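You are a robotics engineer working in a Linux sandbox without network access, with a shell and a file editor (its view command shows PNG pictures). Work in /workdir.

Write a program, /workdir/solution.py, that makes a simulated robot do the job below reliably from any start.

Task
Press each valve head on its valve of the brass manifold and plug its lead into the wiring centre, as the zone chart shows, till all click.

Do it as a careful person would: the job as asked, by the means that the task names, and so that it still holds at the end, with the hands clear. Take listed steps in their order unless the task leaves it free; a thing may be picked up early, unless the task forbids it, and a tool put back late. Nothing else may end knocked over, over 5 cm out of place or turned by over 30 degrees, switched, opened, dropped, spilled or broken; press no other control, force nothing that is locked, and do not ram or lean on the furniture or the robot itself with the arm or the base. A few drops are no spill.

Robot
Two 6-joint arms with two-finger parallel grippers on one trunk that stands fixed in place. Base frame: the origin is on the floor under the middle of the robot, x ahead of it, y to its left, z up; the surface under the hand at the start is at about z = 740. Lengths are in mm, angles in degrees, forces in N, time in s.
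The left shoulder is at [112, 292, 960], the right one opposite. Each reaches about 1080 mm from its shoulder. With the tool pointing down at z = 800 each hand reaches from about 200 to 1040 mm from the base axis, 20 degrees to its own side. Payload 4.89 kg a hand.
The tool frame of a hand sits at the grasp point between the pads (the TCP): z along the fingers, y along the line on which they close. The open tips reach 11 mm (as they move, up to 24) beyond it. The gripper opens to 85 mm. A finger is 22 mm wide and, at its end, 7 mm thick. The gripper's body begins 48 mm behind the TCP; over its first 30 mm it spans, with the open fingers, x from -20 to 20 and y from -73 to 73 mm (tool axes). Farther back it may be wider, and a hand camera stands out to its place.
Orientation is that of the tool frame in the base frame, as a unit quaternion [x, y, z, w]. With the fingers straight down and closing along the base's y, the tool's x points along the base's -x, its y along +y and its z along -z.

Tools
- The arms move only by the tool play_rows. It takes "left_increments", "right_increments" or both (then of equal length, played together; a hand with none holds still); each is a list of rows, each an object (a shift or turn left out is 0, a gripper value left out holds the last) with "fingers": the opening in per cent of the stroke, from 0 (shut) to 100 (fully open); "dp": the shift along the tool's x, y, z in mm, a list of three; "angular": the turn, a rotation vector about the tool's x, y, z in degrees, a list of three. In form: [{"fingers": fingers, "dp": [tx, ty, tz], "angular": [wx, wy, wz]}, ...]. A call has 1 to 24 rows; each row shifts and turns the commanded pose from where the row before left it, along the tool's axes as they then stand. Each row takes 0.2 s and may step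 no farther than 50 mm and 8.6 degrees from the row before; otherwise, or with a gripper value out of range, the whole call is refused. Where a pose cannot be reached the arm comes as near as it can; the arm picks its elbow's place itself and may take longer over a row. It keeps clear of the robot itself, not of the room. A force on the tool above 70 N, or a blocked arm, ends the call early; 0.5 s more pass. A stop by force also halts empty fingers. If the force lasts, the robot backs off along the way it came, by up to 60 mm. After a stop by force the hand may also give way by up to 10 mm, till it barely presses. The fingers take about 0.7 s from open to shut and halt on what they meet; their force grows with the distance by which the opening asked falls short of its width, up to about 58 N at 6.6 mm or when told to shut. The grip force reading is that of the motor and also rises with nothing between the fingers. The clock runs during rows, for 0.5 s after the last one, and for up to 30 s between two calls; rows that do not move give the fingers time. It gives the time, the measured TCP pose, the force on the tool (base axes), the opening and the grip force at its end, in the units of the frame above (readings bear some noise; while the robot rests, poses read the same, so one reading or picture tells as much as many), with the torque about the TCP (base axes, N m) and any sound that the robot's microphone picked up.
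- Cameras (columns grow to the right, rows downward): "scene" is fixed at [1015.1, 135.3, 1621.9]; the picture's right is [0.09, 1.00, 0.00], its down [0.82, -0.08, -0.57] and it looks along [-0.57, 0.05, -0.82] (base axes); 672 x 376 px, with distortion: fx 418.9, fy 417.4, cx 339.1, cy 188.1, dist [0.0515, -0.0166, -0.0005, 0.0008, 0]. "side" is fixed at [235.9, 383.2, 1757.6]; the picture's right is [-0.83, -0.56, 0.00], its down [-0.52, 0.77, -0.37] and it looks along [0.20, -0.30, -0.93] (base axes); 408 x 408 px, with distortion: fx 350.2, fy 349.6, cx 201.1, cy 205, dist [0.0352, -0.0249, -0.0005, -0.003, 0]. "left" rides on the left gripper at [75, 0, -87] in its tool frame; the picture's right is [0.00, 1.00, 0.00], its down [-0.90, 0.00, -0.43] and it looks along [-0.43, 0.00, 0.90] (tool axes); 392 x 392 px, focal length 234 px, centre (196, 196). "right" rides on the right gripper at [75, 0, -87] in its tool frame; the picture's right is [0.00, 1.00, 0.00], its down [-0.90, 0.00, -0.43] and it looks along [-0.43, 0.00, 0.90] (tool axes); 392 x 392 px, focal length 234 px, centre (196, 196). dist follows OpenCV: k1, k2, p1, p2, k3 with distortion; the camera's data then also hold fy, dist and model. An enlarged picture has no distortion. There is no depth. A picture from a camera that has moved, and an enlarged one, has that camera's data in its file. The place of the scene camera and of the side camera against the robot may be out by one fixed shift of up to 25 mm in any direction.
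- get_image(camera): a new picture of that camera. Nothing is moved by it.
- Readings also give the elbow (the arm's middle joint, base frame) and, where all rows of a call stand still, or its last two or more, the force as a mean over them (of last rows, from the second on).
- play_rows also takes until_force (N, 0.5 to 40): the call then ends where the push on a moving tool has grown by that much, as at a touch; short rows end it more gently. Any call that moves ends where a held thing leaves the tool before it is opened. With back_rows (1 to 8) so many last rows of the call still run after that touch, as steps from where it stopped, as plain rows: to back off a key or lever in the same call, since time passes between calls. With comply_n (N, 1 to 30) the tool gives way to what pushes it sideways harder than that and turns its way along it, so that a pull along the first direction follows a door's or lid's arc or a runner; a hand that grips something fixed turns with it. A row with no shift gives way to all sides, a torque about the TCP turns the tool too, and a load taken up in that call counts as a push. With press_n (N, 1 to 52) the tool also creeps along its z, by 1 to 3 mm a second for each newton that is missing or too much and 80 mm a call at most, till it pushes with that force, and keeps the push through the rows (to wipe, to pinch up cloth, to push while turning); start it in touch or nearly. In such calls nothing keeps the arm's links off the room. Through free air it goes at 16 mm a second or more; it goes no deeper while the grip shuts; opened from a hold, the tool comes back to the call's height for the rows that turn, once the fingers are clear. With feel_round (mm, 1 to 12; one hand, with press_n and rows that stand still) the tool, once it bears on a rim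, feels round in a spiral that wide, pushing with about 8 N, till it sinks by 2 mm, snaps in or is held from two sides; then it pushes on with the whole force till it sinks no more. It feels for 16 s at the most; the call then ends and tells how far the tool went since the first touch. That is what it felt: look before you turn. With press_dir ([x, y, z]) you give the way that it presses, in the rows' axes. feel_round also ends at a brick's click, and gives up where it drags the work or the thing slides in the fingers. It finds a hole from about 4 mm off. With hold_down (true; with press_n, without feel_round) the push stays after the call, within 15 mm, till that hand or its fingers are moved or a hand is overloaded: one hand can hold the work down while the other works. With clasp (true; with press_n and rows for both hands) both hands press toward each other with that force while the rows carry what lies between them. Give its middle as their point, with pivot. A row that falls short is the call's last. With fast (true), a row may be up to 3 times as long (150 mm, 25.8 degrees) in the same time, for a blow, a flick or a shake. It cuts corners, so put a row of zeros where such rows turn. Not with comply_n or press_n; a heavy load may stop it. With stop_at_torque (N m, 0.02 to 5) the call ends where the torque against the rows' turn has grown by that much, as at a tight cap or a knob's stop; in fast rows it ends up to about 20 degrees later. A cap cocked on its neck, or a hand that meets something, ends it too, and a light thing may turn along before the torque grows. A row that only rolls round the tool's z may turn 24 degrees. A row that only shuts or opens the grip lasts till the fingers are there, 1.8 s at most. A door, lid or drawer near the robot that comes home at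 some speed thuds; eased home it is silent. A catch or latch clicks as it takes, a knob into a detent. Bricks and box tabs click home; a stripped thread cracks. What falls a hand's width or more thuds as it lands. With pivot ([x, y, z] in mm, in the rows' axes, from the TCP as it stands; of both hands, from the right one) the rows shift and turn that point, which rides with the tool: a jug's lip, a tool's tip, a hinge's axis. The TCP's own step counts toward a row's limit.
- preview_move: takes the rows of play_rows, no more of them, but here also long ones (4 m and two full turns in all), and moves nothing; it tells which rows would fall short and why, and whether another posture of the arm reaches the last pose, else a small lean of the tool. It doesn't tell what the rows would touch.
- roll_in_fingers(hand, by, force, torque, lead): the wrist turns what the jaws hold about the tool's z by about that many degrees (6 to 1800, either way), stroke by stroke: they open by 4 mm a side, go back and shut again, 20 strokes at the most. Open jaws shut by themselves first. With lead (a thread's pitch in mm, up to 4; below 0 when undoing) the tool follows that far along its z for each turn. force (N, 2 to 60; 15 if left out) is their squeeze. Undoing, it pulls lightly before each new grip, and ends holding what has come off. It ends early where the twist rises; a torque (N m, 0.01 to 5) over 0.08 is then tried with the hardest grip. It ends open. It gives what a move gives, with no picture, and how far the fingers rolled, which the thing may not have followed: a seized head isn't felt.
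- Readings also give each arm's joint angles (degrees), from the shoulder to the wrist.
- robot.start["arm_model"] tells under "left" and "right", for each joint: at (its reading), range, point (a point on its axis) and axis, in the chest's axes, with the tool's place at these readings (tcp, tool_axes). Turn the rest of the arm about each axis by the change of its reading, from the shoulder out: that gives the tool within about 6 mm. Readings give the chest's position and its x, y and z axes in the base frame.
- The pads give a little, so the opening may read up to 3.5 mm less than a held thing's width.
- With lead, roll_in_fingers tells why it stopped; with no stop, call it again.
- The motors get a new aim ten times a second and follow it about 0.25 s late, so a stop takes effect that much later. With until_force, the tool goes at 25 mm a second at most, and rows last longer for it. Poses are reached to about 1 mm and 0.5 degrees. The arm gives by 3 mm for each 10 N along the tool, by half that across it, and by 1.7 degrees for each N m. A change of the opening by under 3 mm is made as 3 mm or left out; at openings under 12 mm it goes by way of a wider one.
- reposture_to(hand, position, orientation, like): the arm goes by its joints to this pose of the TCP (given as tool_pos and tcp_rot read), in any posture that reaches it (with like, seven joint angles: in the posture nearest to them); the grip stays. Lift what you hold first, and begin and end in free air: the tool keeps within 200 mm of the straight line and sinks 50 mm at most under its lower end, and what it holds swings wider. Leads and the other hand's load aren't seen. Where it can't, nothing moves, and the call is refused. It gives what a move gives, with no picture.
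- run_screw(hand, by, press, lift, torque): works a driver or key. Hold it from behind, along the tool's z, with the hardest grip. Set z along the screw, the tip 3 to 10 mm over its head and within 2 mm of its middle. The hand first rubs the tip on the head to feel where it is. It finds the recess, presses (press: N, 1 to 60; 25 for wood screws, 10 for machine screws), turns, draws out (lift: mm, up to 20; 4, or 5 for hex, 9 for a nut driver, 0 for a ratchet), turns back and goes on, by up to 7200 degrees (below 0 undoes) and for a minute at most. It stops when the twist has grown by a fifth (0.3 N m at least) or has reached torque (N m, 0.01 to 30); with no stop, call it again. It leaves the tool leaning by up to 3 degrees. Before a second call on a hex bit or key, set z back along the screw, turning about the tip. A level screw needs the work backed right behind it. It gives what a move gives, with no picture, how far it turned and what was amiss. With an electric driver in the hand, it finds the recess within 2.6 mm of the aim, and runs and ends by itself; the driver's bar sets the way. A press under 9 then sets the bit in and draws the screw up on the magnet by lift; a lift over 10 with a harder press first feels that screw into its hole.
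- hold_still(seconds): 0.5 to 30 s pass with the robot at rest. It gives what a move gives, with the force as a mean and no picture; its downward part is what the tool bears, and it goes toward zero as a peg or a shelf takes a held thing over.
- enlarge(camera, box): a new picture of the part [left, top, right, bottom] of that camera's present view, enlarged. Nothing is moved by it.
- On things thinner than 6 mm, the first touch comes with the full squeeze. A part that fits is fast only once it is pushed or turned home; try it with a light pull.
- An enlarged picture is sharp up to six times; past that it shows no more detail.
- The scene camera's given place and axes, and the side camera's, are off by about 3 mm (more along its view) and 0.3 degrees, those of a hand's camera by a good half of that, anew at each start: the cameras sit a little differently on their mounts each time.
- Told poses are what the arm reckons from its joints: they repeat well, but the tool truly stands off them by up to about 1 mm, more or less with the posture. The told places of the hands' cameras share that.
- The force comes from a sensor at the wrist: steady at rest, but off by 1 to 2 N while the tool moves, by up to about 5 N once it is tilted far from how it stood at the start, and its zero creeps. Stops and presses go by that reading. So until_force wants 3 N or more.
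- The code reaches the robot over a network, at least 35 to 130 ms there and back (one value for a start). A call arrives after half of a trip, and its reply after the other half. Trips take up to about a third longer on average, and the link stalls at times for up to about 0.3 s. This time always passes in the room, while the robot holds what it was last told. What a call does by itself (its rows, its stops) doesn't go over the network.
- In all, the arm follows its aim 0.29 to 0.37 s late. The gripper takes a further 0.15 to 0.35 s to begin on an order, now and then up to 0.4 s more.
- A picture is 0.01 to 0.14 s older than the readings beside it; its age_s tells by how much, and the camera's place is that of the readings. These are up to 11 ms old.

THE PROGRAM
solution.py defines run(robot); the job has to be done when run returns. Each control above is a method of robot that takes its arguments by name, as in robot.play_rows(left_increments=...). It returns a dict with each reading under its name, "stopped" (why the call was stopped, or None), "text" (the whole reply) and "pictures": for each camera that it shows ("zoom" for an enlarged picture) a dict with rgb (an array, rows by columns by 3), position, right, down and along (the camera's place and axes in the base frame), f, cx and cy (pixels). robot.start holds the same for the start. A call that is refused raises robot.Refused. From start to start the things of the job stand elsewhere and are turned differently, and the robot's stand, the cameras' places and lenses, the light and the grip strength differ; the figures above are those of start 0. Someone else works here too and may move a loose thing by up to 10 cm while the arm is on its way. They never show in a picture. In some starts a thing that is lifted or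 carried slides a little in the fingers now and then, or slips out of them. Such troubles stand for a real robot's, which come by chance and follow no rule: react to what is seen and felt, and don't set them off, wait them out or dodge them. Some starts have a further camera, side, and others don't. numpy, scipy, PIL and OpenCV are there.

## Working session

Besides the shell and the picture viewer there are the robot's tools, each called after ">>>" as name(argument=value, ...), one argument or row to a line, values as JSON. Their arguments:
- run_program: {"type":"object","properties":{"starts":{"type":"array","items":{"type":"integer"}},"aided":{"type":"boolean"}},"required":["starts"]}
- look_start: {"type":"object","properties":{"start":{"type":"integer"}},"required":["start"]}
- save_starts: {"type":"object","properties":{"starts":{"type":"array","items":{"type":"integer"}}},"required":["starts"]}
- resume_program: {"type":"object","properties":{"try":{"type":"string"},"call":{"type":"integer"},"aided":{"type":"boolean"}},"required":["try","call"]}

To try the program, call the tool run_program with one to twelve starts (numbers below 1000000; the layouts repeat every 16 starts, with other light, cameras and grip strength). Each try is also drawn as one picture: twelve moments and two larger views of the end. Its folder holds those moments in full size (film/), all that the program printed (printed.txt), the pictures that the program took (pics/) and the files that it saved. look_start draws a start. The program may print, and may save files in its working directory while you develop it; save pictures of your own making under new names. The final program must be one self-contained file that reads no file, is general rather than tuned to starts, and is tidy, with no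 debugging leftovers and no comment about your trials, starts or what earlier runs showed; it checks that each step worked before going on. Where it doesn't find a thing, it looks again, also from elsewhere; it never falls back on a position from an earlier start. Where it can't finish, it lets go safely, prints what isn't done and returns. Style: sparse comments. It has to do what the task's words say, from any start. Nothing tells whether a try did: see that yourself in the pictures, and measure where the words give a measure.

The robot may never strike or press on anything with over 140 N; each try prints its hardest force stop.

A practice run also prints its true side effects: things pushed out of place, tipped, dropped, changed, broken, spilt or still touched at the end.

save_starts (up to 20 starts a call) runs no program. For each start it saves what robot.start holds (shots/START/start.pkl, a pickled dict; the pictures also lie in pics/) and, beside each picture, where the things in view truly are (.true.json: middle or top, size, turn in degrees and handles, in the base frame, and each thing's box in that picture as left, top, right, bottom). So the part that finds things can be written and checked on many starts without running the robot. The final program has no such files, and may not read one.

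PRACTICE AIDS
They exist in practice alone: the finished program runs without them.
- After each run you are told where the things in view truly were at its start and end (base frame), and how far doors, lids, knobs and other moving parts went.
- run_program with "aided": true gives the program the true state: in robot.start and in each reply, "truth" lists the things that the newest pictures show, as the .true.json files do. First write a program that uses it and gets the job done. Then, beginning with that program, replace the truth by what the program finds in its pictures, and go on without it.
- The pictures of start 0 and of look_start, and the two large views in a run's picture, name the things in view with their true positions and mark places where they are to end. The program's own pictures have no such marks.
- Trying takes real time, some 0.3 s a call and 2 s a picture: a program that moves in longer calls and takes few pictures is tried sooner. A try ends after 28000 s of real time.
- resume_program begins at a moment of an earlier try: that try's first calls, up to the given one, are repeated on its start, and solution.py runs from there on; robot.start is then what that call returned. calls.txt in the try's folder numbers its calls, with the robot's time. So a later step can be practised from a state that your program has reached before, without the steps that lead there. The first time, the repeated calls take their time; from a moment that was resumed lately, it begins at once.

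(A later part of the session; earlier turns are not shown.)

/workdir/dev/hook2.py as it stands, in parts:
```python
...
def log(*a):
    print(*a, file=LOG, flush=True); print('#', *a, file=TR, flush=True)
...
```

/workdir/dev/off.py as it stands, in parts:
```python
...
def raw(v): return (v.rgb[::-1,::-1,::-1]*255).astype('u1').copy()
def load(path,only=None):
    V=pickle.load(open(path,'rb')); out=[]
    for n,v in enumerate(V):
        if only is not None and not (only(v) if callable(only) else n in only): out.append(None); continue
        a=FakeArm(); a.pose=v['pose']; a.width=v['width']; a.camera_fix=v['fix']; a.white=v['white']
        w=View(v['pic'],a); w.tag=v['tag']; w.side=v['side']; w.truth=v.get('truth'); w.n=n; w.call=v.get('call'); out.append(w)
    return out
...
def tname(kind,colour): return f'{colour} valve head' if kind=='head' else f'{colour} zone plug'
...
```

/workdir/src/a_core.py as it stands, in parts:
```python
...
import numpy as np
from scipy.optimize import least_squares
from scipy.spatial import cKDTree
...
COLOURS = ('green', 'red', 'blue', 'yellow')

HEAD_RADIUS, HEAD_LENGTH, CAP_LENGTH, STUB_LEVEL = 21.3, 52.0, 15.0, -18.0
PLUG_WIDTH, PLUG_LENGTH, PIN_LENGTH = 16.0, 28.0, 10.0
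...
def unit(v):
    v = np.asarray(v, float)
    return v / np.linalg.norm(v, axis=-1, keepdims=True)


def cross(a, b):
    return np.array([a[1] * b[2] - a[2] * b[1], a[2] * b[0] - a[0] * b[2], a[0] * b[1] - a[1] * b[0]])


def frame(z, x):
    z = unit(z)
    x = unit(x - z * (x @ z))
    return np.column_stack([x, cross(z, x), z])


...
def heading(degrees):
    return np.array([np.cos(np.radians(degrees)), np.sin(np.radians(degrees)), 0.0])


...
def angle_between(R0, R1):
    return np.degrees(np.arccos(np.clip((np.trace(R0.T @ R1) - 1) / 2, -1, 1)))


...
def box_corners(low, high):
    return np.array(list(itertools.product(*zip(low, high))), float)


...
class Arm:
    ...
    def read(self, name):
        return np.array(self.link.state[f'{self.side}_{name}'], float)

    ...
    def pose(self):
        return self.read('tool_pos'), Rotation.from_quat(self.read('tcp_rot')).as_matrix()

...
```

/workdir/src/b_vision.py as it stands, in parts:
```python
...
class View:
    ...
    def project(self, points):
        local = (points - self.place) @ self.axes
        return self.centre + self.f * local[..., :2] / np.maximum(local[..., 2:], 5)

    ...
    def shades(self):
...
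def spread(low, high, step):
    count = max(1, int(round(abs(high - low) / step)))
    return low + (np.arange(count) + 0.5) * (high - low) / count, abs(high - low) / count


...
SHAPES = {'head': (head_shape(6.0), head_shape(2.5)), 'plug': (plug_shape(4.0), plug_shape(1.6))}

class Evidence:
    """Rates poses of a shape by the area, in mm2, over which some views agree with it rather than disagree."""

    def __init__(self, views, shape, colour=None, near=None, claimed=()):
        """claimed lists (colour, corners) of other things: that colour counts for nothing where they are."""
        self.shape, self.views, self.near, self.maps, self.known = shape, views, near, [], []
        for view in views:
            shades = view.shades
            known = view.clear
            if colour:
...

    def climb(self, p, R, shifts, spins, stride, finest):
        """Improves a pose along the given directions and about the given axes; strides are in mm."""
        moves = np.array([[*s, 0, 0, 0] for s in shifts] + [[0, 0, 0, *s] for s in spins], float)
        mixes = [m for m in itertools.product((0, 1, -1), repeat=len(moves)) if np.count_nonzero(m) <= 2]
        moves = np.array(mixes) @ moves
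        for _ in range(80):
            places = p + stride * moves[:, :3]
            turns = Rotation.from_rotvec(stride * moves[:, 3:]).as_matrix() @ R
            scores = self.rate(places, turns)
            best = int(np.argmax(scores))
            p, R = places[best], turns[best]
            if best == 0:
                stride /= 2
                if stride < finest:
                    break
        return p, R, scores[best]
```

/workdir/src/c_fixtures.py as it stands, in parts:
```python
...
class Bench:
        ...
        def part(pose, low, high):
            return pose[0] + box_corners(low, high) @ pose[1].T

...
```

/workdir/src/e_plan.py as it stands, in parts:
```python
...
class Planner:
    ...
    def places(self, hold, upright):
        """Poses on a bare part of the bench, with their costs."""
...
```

View /workdir/tmp/a.png

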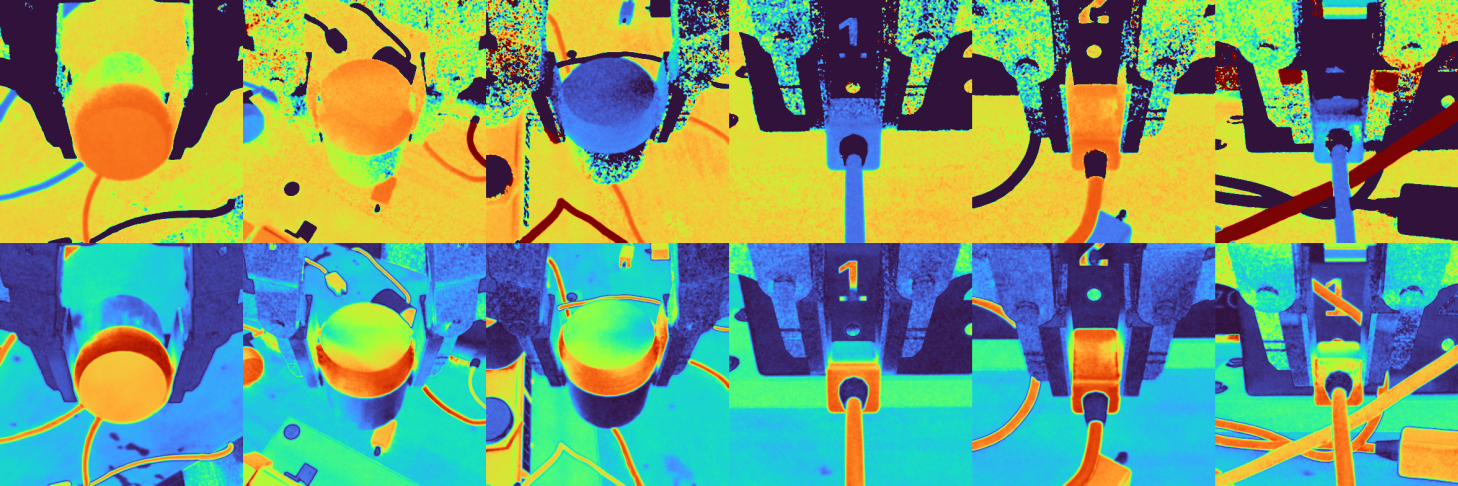

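```bash
cd /workdir && python3 - <<'EOF'
p='src/b_vision.py'; s=open(p).read()
climb=s[s.index("    def climb(self, p, R, shifts"):]
s=s.replace(climb,'').rstrip()+'\n'
s=s.replace("class Evidence:\n","class Fit:\n"+climb.rstrip()+"\n\n\nclass Evidence(Fit):\n")
s+='''

def solid(*rings):
    """Corners of a round part, given by the radius and the z of some rings."""
    return np.array([radius * heading(angle) + Z * z for radius, z in rings for angle in range(0, 360, 12)])


SOLIDS = {'head': [(2, solid((20.8, -26), (21.3, -25), (21.3, 11))), (1, solid((21.3, 11), (20.5, 18), (18.3, 26)))],
          'plug': [(1, solid((2.2, -30), (2.2, -24))), (2, solid((3, -24), (4.5, -14))), (2, solid((2.5, 14), (2.5, 23.5))),
                   (1, np.vstack([box_corners(-half, half) for half in np.array([7, 7, 13]) + np.eye(3)]))]}


class Outline(Fit):
    """Rates poses of a held thing by how well its parts sort one picture's colours, as learnt at a nearby pose."""

    def __init__(self, view, kind, p, R):
        self.view, self.solids = view, SOLIDS[kind]
        red, green, blue = cv2.split(cv2.GaussianBlur(view.rgb, (0, 0), 0.8) + 0.01)
        total = red + green + blue
        bins = tuple(np.clip(feature, 0, size - 1).astype(int) for feature, size in (
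            (28 + 60 * (red - green) / total, 64), (32 + 60 * (green - blue) / total, 64), (7 + 3 * np.log(total), 11)))
        labels = self.draw(p, R)
        near = (cv2.dilate(labels, np.ones((61, 61), np.uint8)) > 0) & (view.clear > 0)
        counts = np.zeros((3, 64, 64, 11))
        np.add.at(counts, (labels[near], *(index[near] for index in bins)), 1)
        counts = gaussian_filter(counts, (0, 0.7, 0.7, 0.6))
        shares = (counts / (counts.sum(axis=0) + 0.05))[(slice(None), *bins)]
        self.maps = ((shares - shares[0]) * view.clear).astype(np.float32)

    def draw(self, p, R):
        """A picture of the thing: 1 where it is coloured, 2 where it is white, else 0."""
        labels, eye = np.zeros(self.view.clear.shape, np.uint8), (self.view.place - p) @ R[:, 2]
        for label, corners in sorted(self.solids, key=lambda part: -max(part[1][:, 2].min() - eye, eye - part[1][:, 2].max())):
            pixels = self.view.project(p + corners @ R.T)
            pixels -= 0.5 * unit(pixels - pixels.mean(axis=0))
            cv2.fillConvexPoly(labels, cv2.convexHull(np.round(pixels * 16).astype(np.int32)), label, shift=4)
        return labels

    def rate(self, places, turns):
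        pictures = map(self.draw, places, turns)
        return np.array([self.maps[1][labels == 1].sum() + self.maps[2][labels == 2].sum() for labels in pictures])
'''
open(p,'w').write(s)
p='src/a_core.py'; s=open(p).read()
s=s.replace("from scipy.optimize","from scipy.ndimage import gaussian_filter\nfrom scipy.optimize")
open(p,'w').write(s)
EOF
cat > tmp/ih.py <<'EOF'
exec(open('dev/off.py').read())
rng=np.random.default_rng(0); ims=[]; E={'head':[],'plug':[]}
for path in sum([sorted(glob.glob(f'runs/{r}*/views.pkl')) for r in sys.argv[1:]],[]):
  for v in load(path,lambda v:'check_hold' in v['tag']):
    if v is None: continue
    p0,R0=v.tool; kind='plug' if v.opening<20 else 'head'
    c=min(COLOURS,key=lambda c:np.linalg.norm(np.array(v.truth.get(tname(kind,c),{'centre':[0,0,0]})['centre'])-p0)); T=v.truth[tname(kind,c)]
    p=np.array(T['centre']); t=np.radians(T['tilt'])
    if np.linalg.norm(p-p0)>45: continue
    if kind=='plug':
        if abs(R0[0,1])>.1: continue
        ax=np.array([np.sin(t),0,-np.cos(t)])
    else: ax=Z if T['tilt']<20 else R0[:,1]*np.sign(R0[:,1]@heading(T['yaw']-90))
    R=frame(ax,R0[:,1]) if abs(ax@R0[:,1])<.5 else frame(ax,Z)
    if abs(ax@R0[:,1])<.5: R=frame(ax-R0[:,1]*(ax@R0[:,1]),R0[:,1])
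    q=p-R0[:,1]*((p-p0)@R0[:,1]); S=R; t0=time.time()
    sh=[R0[:,0],R0[:,2]]; sp=[R0[:,1]/(22 if kind=='head' else 14)]
    q,S,_=Evidence([v],SHAPES[kind][0],c,q).climb(q,S,sh,sp,3,.5); q1=q
    for stride in (2,1,.5):
        o=Outline(v,kind,q,S); q,S,sc=o.climb(q,S,sh,sp,stride,.12)
    lab=o.draw(q,S); own=((lab==1)*v.clear); rec=(own*v.shades[c]).sum()/own.sum()
    print(path[5:-10],v.n,c,kind,'T',T['tilt'],'first',q1-p,'err',q-p,'ang %.0f'%angle_between(R,S),'sc %.2f rec %.2f'%(sc/((lab>0)*v.clear).sum(),rec),'%.1fs'%(time.time()-t0)); E[kind].append(q-p)
    im=raw(v); im[cv2.Canny(lab*100,50,100)[::-1,::-1]>0]=(255,0,255); ims.append(im[60:340,80:320])
for k in E: print(k,np.mean(E[k],0),np.std(E[k],0))
while len(ims)%6: ims.append(ims[0]*0)
cv2.imwrite('tmp/a.png',np.vstack([np.hstack(ims[k:k+6]) for k in range(0,len(ims),6)][:4]))
EOF
python3 tmp/ih.py 012
```

```text
012_start0 34 yellow head T 0 first [-4.1  5.4  3.2] err [-4.4  5.8  4.7] ang 31 sc 0.95 rec 0.98 0.2s
012_start0 39 yellow head T 0 first [-3.4 -1.7 -2.3] err [-2.5 -1.2 -1.4] ang 6 sc 0.79 rec 0.62 0.1s
012_start0 48 green head T 1 first [-0.  -0.8  2.1] err [ 0.1 -0.4  0.1] ang 2 sc 0.88 rec 0.91 0.2s
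012_start0 53 green head T 3 first [1.1 0.1 0.7] err [1.1 0.6 0.2] ang 0 sc 0.86 rec 0.92 0.1s
012_start0 62 blue head T 1 first [-0.4 -0.   2.1] err [-0.2  0.3  2.9] ang 2 sc 0.97 rec 0.97 0.1s
012_start0 67 blue head T 4 first [-0.5  1.5  3. ] err [-0.4  0.1  0.1] ang 3 sc 0.93 rec 0.98 0.2s
012_start0 76 red head T 92 first [-2.9  2.4  3. ] err [-2.1  1.9  2. ] ang 3 sc 0.88 rec 0.93 0.1s
012_start0 81 red head T 1 first [0.1 0.9 2.2] err [0.1 1.  2.7] ang 3 sc 0.98 rec 0.98 0.1s
012_start0 86 red head T 0 first [-0.3  0.   0.7] err [-0.3  0.5  0.4] ang 0 sc 0.95 rec 0.81 0.1s
012_start0 95 red plug T 90 first [-3.3 -0.2 -0.2] err [ 1.7 -0.2 -2.4] ang 1 sc 0.84 rec 0.95 0.2s
012_start0 96 red plug T 82 first [ 1.4  0.4 -2.7] err [ 3.5  0.4 -3.5] ang 1 sc 0.70 rec 0.81 0.2s
012_start0 97 red plug T 74 first [-6.5 -0.3 -3.8] err [-4.3 -0.2 -4.1] ang 26 sc 0.49 rec 0.77 0.2s
012_start0 106 yellow plug T 90 first [ 3.6 -0.1 -2.3] err [ 6.4 -0.1 -5.8] ang 5 sc 0.66 rec 0.93 0.2s
012_start0 107 yellow plug T 86 first [ 3.7  0.1 -4.8] err [ 2.9  0.1 -5. ] ang 2 sc 0.64 rec 0.94 0.1s
012_start0 108 yellow plug T 76 first [ 3.6  0.  -6.1] err [ 4.5  0.1 -8.6] ang 5 sc 0.58 rec 0.91 0.2s
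012_start0 121 green plug T 90 first [ 1.   0.5 -1.1] err [ 0.7  0.5 -0.7] ang 4 sc 0.90 rec 0.91 0.2s
012_start0 130 red plug T 90 first [-4.2  0.7  0.2] err [-1.1  0.7 -0.5] ang 0 sc 0.82 rec 0.73 0.2s
012_start0 143 red plug T 96 first [-4.2 -0.6  2.8] err [ 0.1 -0.6  0.8] ang 1 sc 0.76 rec 0.94 0.2s
head [-0.9  1.   1.3] [1.6 1.9 1.8]
plug [ 1.6  0.1 -3.3] [3.  0.4 2.8]
```

View /workdir/tmp/a.png

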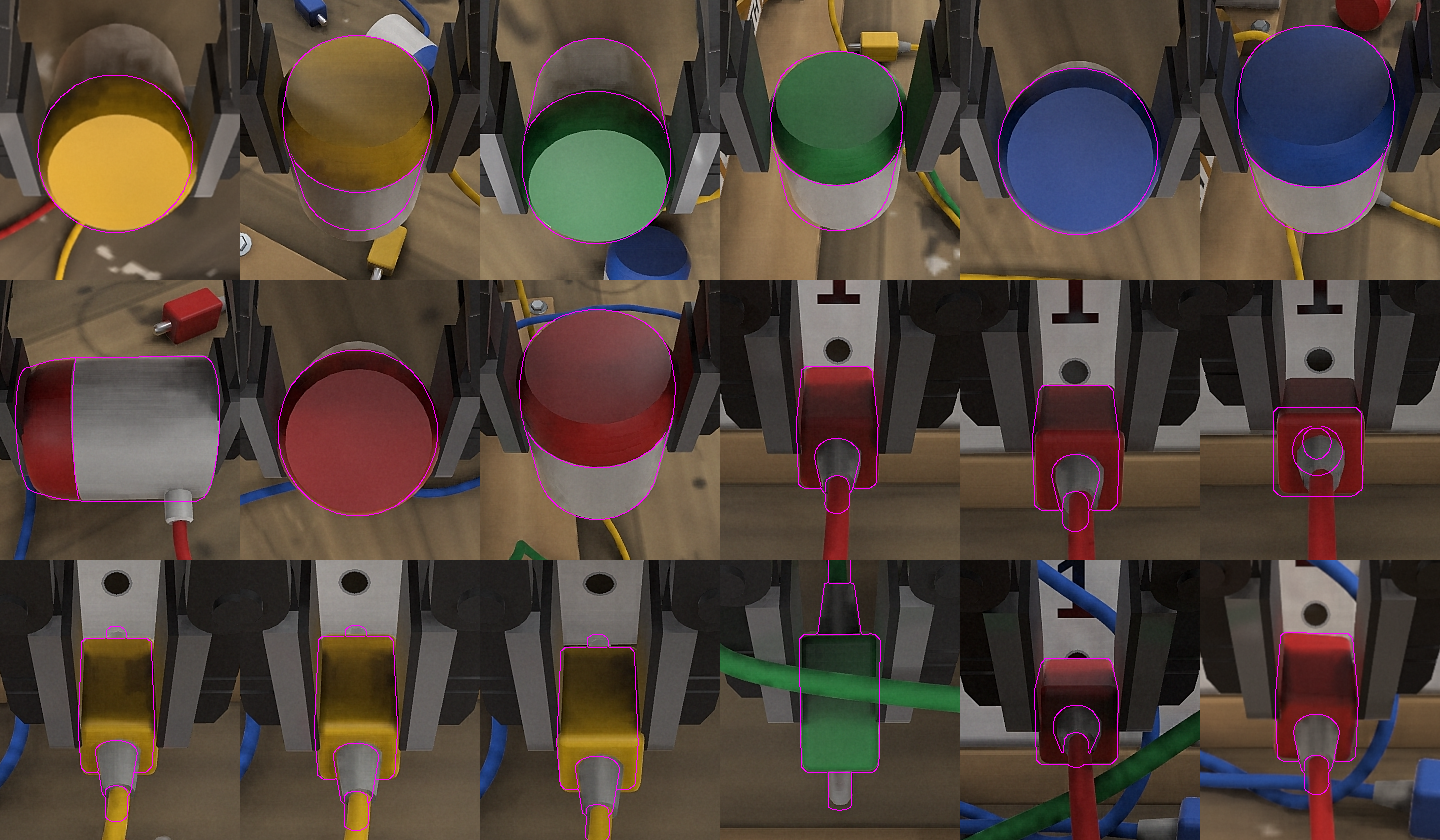

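```bash
cd /workdir && python3 - <<'EOF'
p='src/b_vision.py'; s=open(p).read()
s=s[:s.index("def solid(*rings)")]
s+='''def rim(radius, z, *slopes):
    """A round edge, as points, tangents and the normals of its two faces; a slope is a normal's (outward, z)."""
    out = np.array([heading(angle) for angle in spread(0, 360, 110 / radius)[0]])
    return out * radius + Z * z, np.cross(Z, out), *(out * outward + Z * up for outward, up in slopes)


def ridge(start, end, *normals):
    points = start + np.outer(spread(0, 1, 1.5 / np.linalg.norm(end - start))[0], end - start)
    return points, *(np.broadcast_to(vector, points.shape) for vector in (unit(end - start), *normals))


def plug_edges():
    half, axes = np.array([PLUG_WIDTH, PLUG_WIDTH, PLUG_LENGTH]) / 2 - 0.4, np.eye(3)
    edges, end = [], PLUG_LENGTH / 2
    for k, first, second in itertools.product(range(3), (-1, 1), (-1, 1)):
        a, b = first * axes[k - 1], second * axes[k - 2]
        edges.append(ridge((a + b - 0.85 * axes[k]) * half, (a + b + 0.85 * axes[k]) * half, a, b))
    for side in (-Y, Y):
        edges.append(ridge(4.4 * side - Z * end, 3 * side - Z * (end + 10), -Z, X))
        edges.append(ridge(2.5 * side + Z * end, 2.5 * side + Z * (end + PIN_LENGTH - 1), Z, Z))
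    return edges + [rim(4.4, -end, (1, -1), (1, -1)), rim(3, -end - 10, (1, -1), (1, 0))]


EDGES = {'plug': plug_edges(),
         'head': [rim(HEAD_RADIUS, -HEAD_LENGTH / 2, (1, 0), (0, -1)), rim(CAP_RADIUS, HEAD_LENGTH / 2, (1, 0.3), (0, 1)),
                  rim(HEAD_RADIUS, HEAD_LENGTH / 2 - CAP_LENGTH, (1, 0), (1, 0.15))]}


class Edges(Fit):
    """Rates poses of a thing, from 0 to 1, by the contrast that a picture shows along its edges."""

    def __init__(self, view, kind, blur):
        self.view, self.edges = view, [np.concatenate(part).astype(np.float32) for part in zip(*EDGES[kind])]
        rgb = cv2.GaussianBlur(view.rgb, (0, 0), blur) + 0.02
        total = rgb.sum(axis=2, keepdims=True)
        features = np.dstack([9 * rgb / total, np.log(total)])
        du, dv = (cv2.Sobel(features, -1, *order, scale=blur / 8) for order in ((1, 0), (0, 1)))
        self.map = np.dstack([(du * du).sum(axis=2), 2 * (du * dv).sum(axis=2), (dv * dv).sum(axis=2), view.clear])

    def rate(self, places, turns):
        view, (points, tangents, *normals) = self.view, self.edges
        eyes = np.einsum('nij,ni->nj', turns, view.place - places)
        facing = np.max([eyes @ n.T - np.sum(points * n, axis=1) for n in normals], axis=0) > 0
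        spots = places[:, None] + points @ turns.transpose(0, 2, 1)
        pixels = view.project(spots)
        dv, du = np.moveaxis((view.project(spots + tangents @ turns.transpose(0, 2, 1)) - pixels) * [1, -1], -1, 0)
        uu, uv, vv, clear = np.moveaxis(cv2.remap(self.map, pixels.astype(np.float32), None, cv2.INTER_LINEAR), -1, 0)
        length = np.hypot(du, dv) + 1e-6
        contrast = np.sqrt(np.maximum(uu * du * du + uv * du * dv + vv * dv * dv, 0)) / length
        weights = length * facing * clear
        return np.sum(weights * contrast / (contrast + 0.1), axis=1) / (weights.sum(axis=1) + 20)
'''
open(p,'w').write(s)
p='src/a_core.py'; s=open(p).read()
s=s.replace("from scipy.ndimage import gaussian_filter\n","")
s=s.replace("HEAD_RADIUS, HEAD_LENGTH, CAP_LENGTH, STUB_LEVEL = 21.3, 52.0, 15.0, -18.0","HEAD_RADIUS, HEAD_LENGTH, CAP_RADIUS, CAP_LENGTH, STUB_LEVEL = 21.3, 52.0, 17.5, 15.0, -18.0")
open(p,'w').write(s)
EOF
cat > tmp/ih.py <<'EOF'
exec(open('dev/off.py').read())
rng=np.random.default_rng(0); ims=[]; E={'head':[],'plug':[]}
def samples():
 for path in sum([sorted(glob.glob(f'runs/{r}*/views.pkl')) for r in sys.argv[1:]],[]):
  for v in load(path,lambda v:'check_hold' in v['tag']):
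    if v is None: continue
    p0,R0=v.tool; kind='plug' if v.opening<20 else 'head'
    c=min(COLOURS,key=lambda c:np.linalg.norm(np.array(v.truth.get(tname(kind,c),{'centre':[0,0,0]})['centre'])-p0))
    if tname(kind,c) not in v.truth: continue
    T=v.truth[tname(kind,c)]
    p=np.array(T['centre']); t=np.radians(T['tilt'])
    if np.linalg.norm(p-p0)>45: continue
    if kind=='plug':
        if abs(R0[0,1])>.1: continue
        ax=np.array([np.sin(t),0,-np.cos(t)])
    else: ax=Z if T['tilt']<20 else R0[:,1]*np.sign(R0[:,1]@heading(T['yaw']-90))
    R=frame(ax,R0[:,1]) if abs(ax@R0[:,1])<.5 else frame(ax,Z)
    if abs(ax@R0[:,1])<.5: R=frame(ax-R0[:,1]*(ax@R0[:,1]),Z if kind=='plug' else X); R=frame(R[:,2],cross(R0[:,1],R[:,2]))
    yield path,v,kind,c,T,p,R
def overlay(v,kind,q,S):
    im=cv2.resize(raw(v)[::-1,::-1],None,fx=2,fy=2); pts,tg,n1,n2=Edges(v,kind,1).edges; e=S.T@(v.place-q)
    ok=np.maximum(((e-pts)*n1).sum(1),((e-pts)*n2).sum(1))>0
    for x in v.project(q+pts[ok]@S.T): cv2.circle(im,tuple(np.round(x*2+.5).astype(int).tolist()),1,(255,0,255),-1)
    return cv2.resize(im[::-1,::-1][120:680,160:640],None,fx=.55,fy=.55,interpolation=cv2.INTER_AREA)
if __name__=='__main__':
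  for path,v,kind,c,T,p,R in samples():
    p0,R0=v.tool; q=p-R0[:,1]*((p-p0)@R0[:,1]); S=R; t0=time.time()
    sh=list(v.axes.T[:2])+[2*unit(q-v.place)]; sp=[R0[:,1]/(16 if kind=='head' else 10)]
    for blur,stride in ((3,1),(1.3,.4)): q,S,sc=Edges(v,kind,blur).climb(q,S,sh,sp,stride,.1)
    print(path[5:-10],v.n,c,kind,'T',T['tilt'],'err',q-p,'cam',(q-p)@v.axes,'ang %.0f'%angle_between(R,S),'sc %.2f'%sc,'%.1fs'%(time.time()-t0)); E[kind].append(q-p)
    ims.append(overlay(v,kind,q,S))
  for k in E: print(k,np.mean(E[k],0),np.std(E[k],0))
  while len(ims)%6: ims.append(ims[0]*0)
  cv2.imwrite('tmp/a.png',np.vstack([np.hstack(ims[k:k+6]) for k in range(0,len(ims),6)][:4]))
EOF
python3 tmp/ih.py 012
```

```text
012_start0 34 yellow head T 0 err [-0.2 -0.6  3.3] cam [-0.5 -2.1 -2.6] ang 1 sc 0.64 0.1s
012_start0 39 yellow head T 0 err [0.3 0.5 1.4] cam [-0.3  0.2 -1.4] ang 1 sc 0.64 0.0s
012_start0 48 green head T 1 err [0.8 0.4 2.1] cam [-0.6 -1.  -1.9] ang 0 sc 0.65 0.0s
012_start0 53 green head T 3 err [0.4 0.3 0.8] cam [ 0.4  0.1 -0.9] ang 2 sc 0.61 0.0s
012_start0 62 blue head T 1 err [-0.6  1.   4.8] cam [-0.9 -2.6 -4.1] ang 3 sc 0.77 0.0s
012_start0 67 blue head T 4 err [-0.7  0.4  1.3] cam [-0.6  0.1 -1.4] ang 4 sc 0.63 0.0s
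012_start0 76 red head T 92 err [-2.  2.  3.] cam [ 0.8 -1.2 -3.9] ang 3 sc 0.69 0.1s
012_start0 81 red head T 1 err [-0.1  1.2  4.5] cam [-0.5 -2.8 -3.7] ang 3 sc 0.78 0.1s
012_start0 86 red head T 0 err [-0.5  0.6  1.1] cam [-0.6  0.  -1.2] ang 1 sc 0.72 0.0s
012_start0 95 red plug T 90 err [-3.4 -0.7  0. ] cam [-0.7 -1.9 -2.8] ang 2 sc 0.64 0.0s
012_start0 96 red plug T 82 err [-2.5 -0.3  0.4] cam [-0.3 -1.2 -2.2] ang 2 sc 0.67 0.1s
012_start0 97 red plug T 74 err [-2.7 -0.8  0.8] cam [-0.8 -1.1 -2.6] ang 1 sc 0.67 0.0s
012_start0 106 yellow plug T 90 err [ 0.7 -0.8 -1. ] cam [-0.8 -0.1  1.2] ang 0 sc 0.64 0.0s
012_start0 107 yellow plug T 86 err [ 1.5 -0.6 -3.5] cam [-0.7 -0.7  3.7] ang 2 sc 0.66 0.1s
012_start0 108 yellow plug T 76 err [ 0.7 -0.9 -2.8] cam [-1.  -0.5  2.8] ang 1 sc 0.68 0.0s
012_start0 121 green plug T 90 err [ 0.7  0.4 -0.5] cam [-0.4 -0.6  0.7] ang 4 sc 0.72 0.0s
012_start0 130 red plug T 90 err [-2.9  0.1  0.2] cam [ 0.1 -0.9 -2.7] ang 0 sc 0.67 0.1s
012_start0 143 red plug T 96 err [ 5.8 -0.7 -2.2] cam [-0.7  1.5  6. ] ang 3 sc 0.65 0.0s
head [-0.3  0.6  2.5] [0.8 0.7 1.4]
plug [-0.2 -0.5 -1. ] [2.8 0.4 1.4]
```

View /workdir/tmp/a.png

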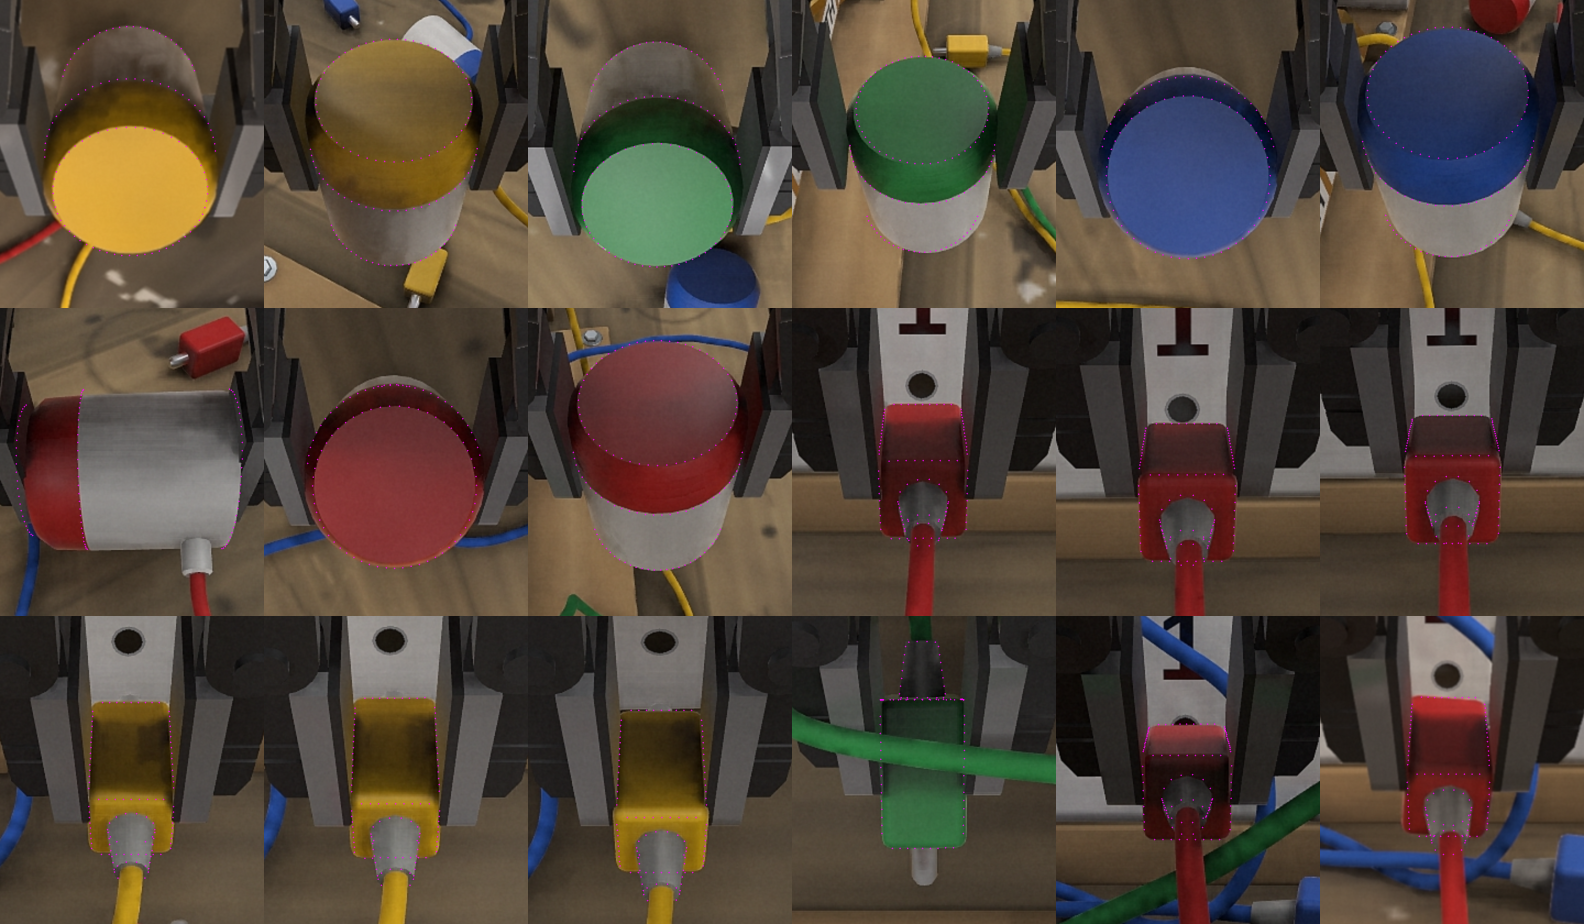

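```bash
cd /workdir && cat > tmp/dims.py <<'EOF'
import sys; sys.argv=['x','012']; __name__='m'
exec(open('tmp/ih.py').read())
S0=[s for s in samples() if s[2]=='head']
Es=[Edges(s[1],'head',1.3) for s in S0]
def ev(d):
    r0,r1,r2,zs,zt,zb=d; ed=[np.concatenate(p).astype('f4') for p in zip(rim(r0,zb,(1,0),(0,-1)),rim(r2,zt,(1,.3),(0,1)),rim(r1,zs,(1,0),(1,.15)))]
    out=[]
    for (path,v,kind,c,T,p,R),e in zip(S0,Es):
        e.edges=ed; R0=v.tool[1]; q,S,sc=e.climb(p,R,list(v.axes.T[:2])+[2*unit(p-v.place)],[R0[:,1]/16],1,.1); out.append([*(q-p),sc])
    return np.array(out)
d=np.array([21.3,21.3,18,11,26,-26.]); 
def f(d): o=ev(d); return o[:,3].mean()-.01*np.mean(np.minimum(o[:,:3]**2,4))
best=f(d)
for st in (.8,.4,.4,.2):
    for k in range(6):
        for sg in (1,-1):
            while True:
                e=d.copy(); e[k]+=sg*st; x=f(e)
                if x<=best: break
                d,best=e,x
print(d,best); np.set_printoptions(precision=2); print(ev(d))
EOF
python3 tmp/dims.py
```

```text
[ 20.9  21.3  18.2  12.2  26.4 -26.6] 0.7029370886303076
[[-0.57 -0.11  0.96  0.69]
 [-0.35  0.24 -0.73  0.65]
 [ 0.63 -0.1   0.22  0.7 ]
 [ 0.54 -0.71 -1.56  0.67]
 [-0.77  0.8   1.28  0.77]
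 [-0.74 -0.14 -0.52  0.66]
 [-0.98  0.57  0.26  0.71]
 [ 0.04  1.21  1.05  0.78]
 [-0.63 -0.02 -0.78  0.75]]
```

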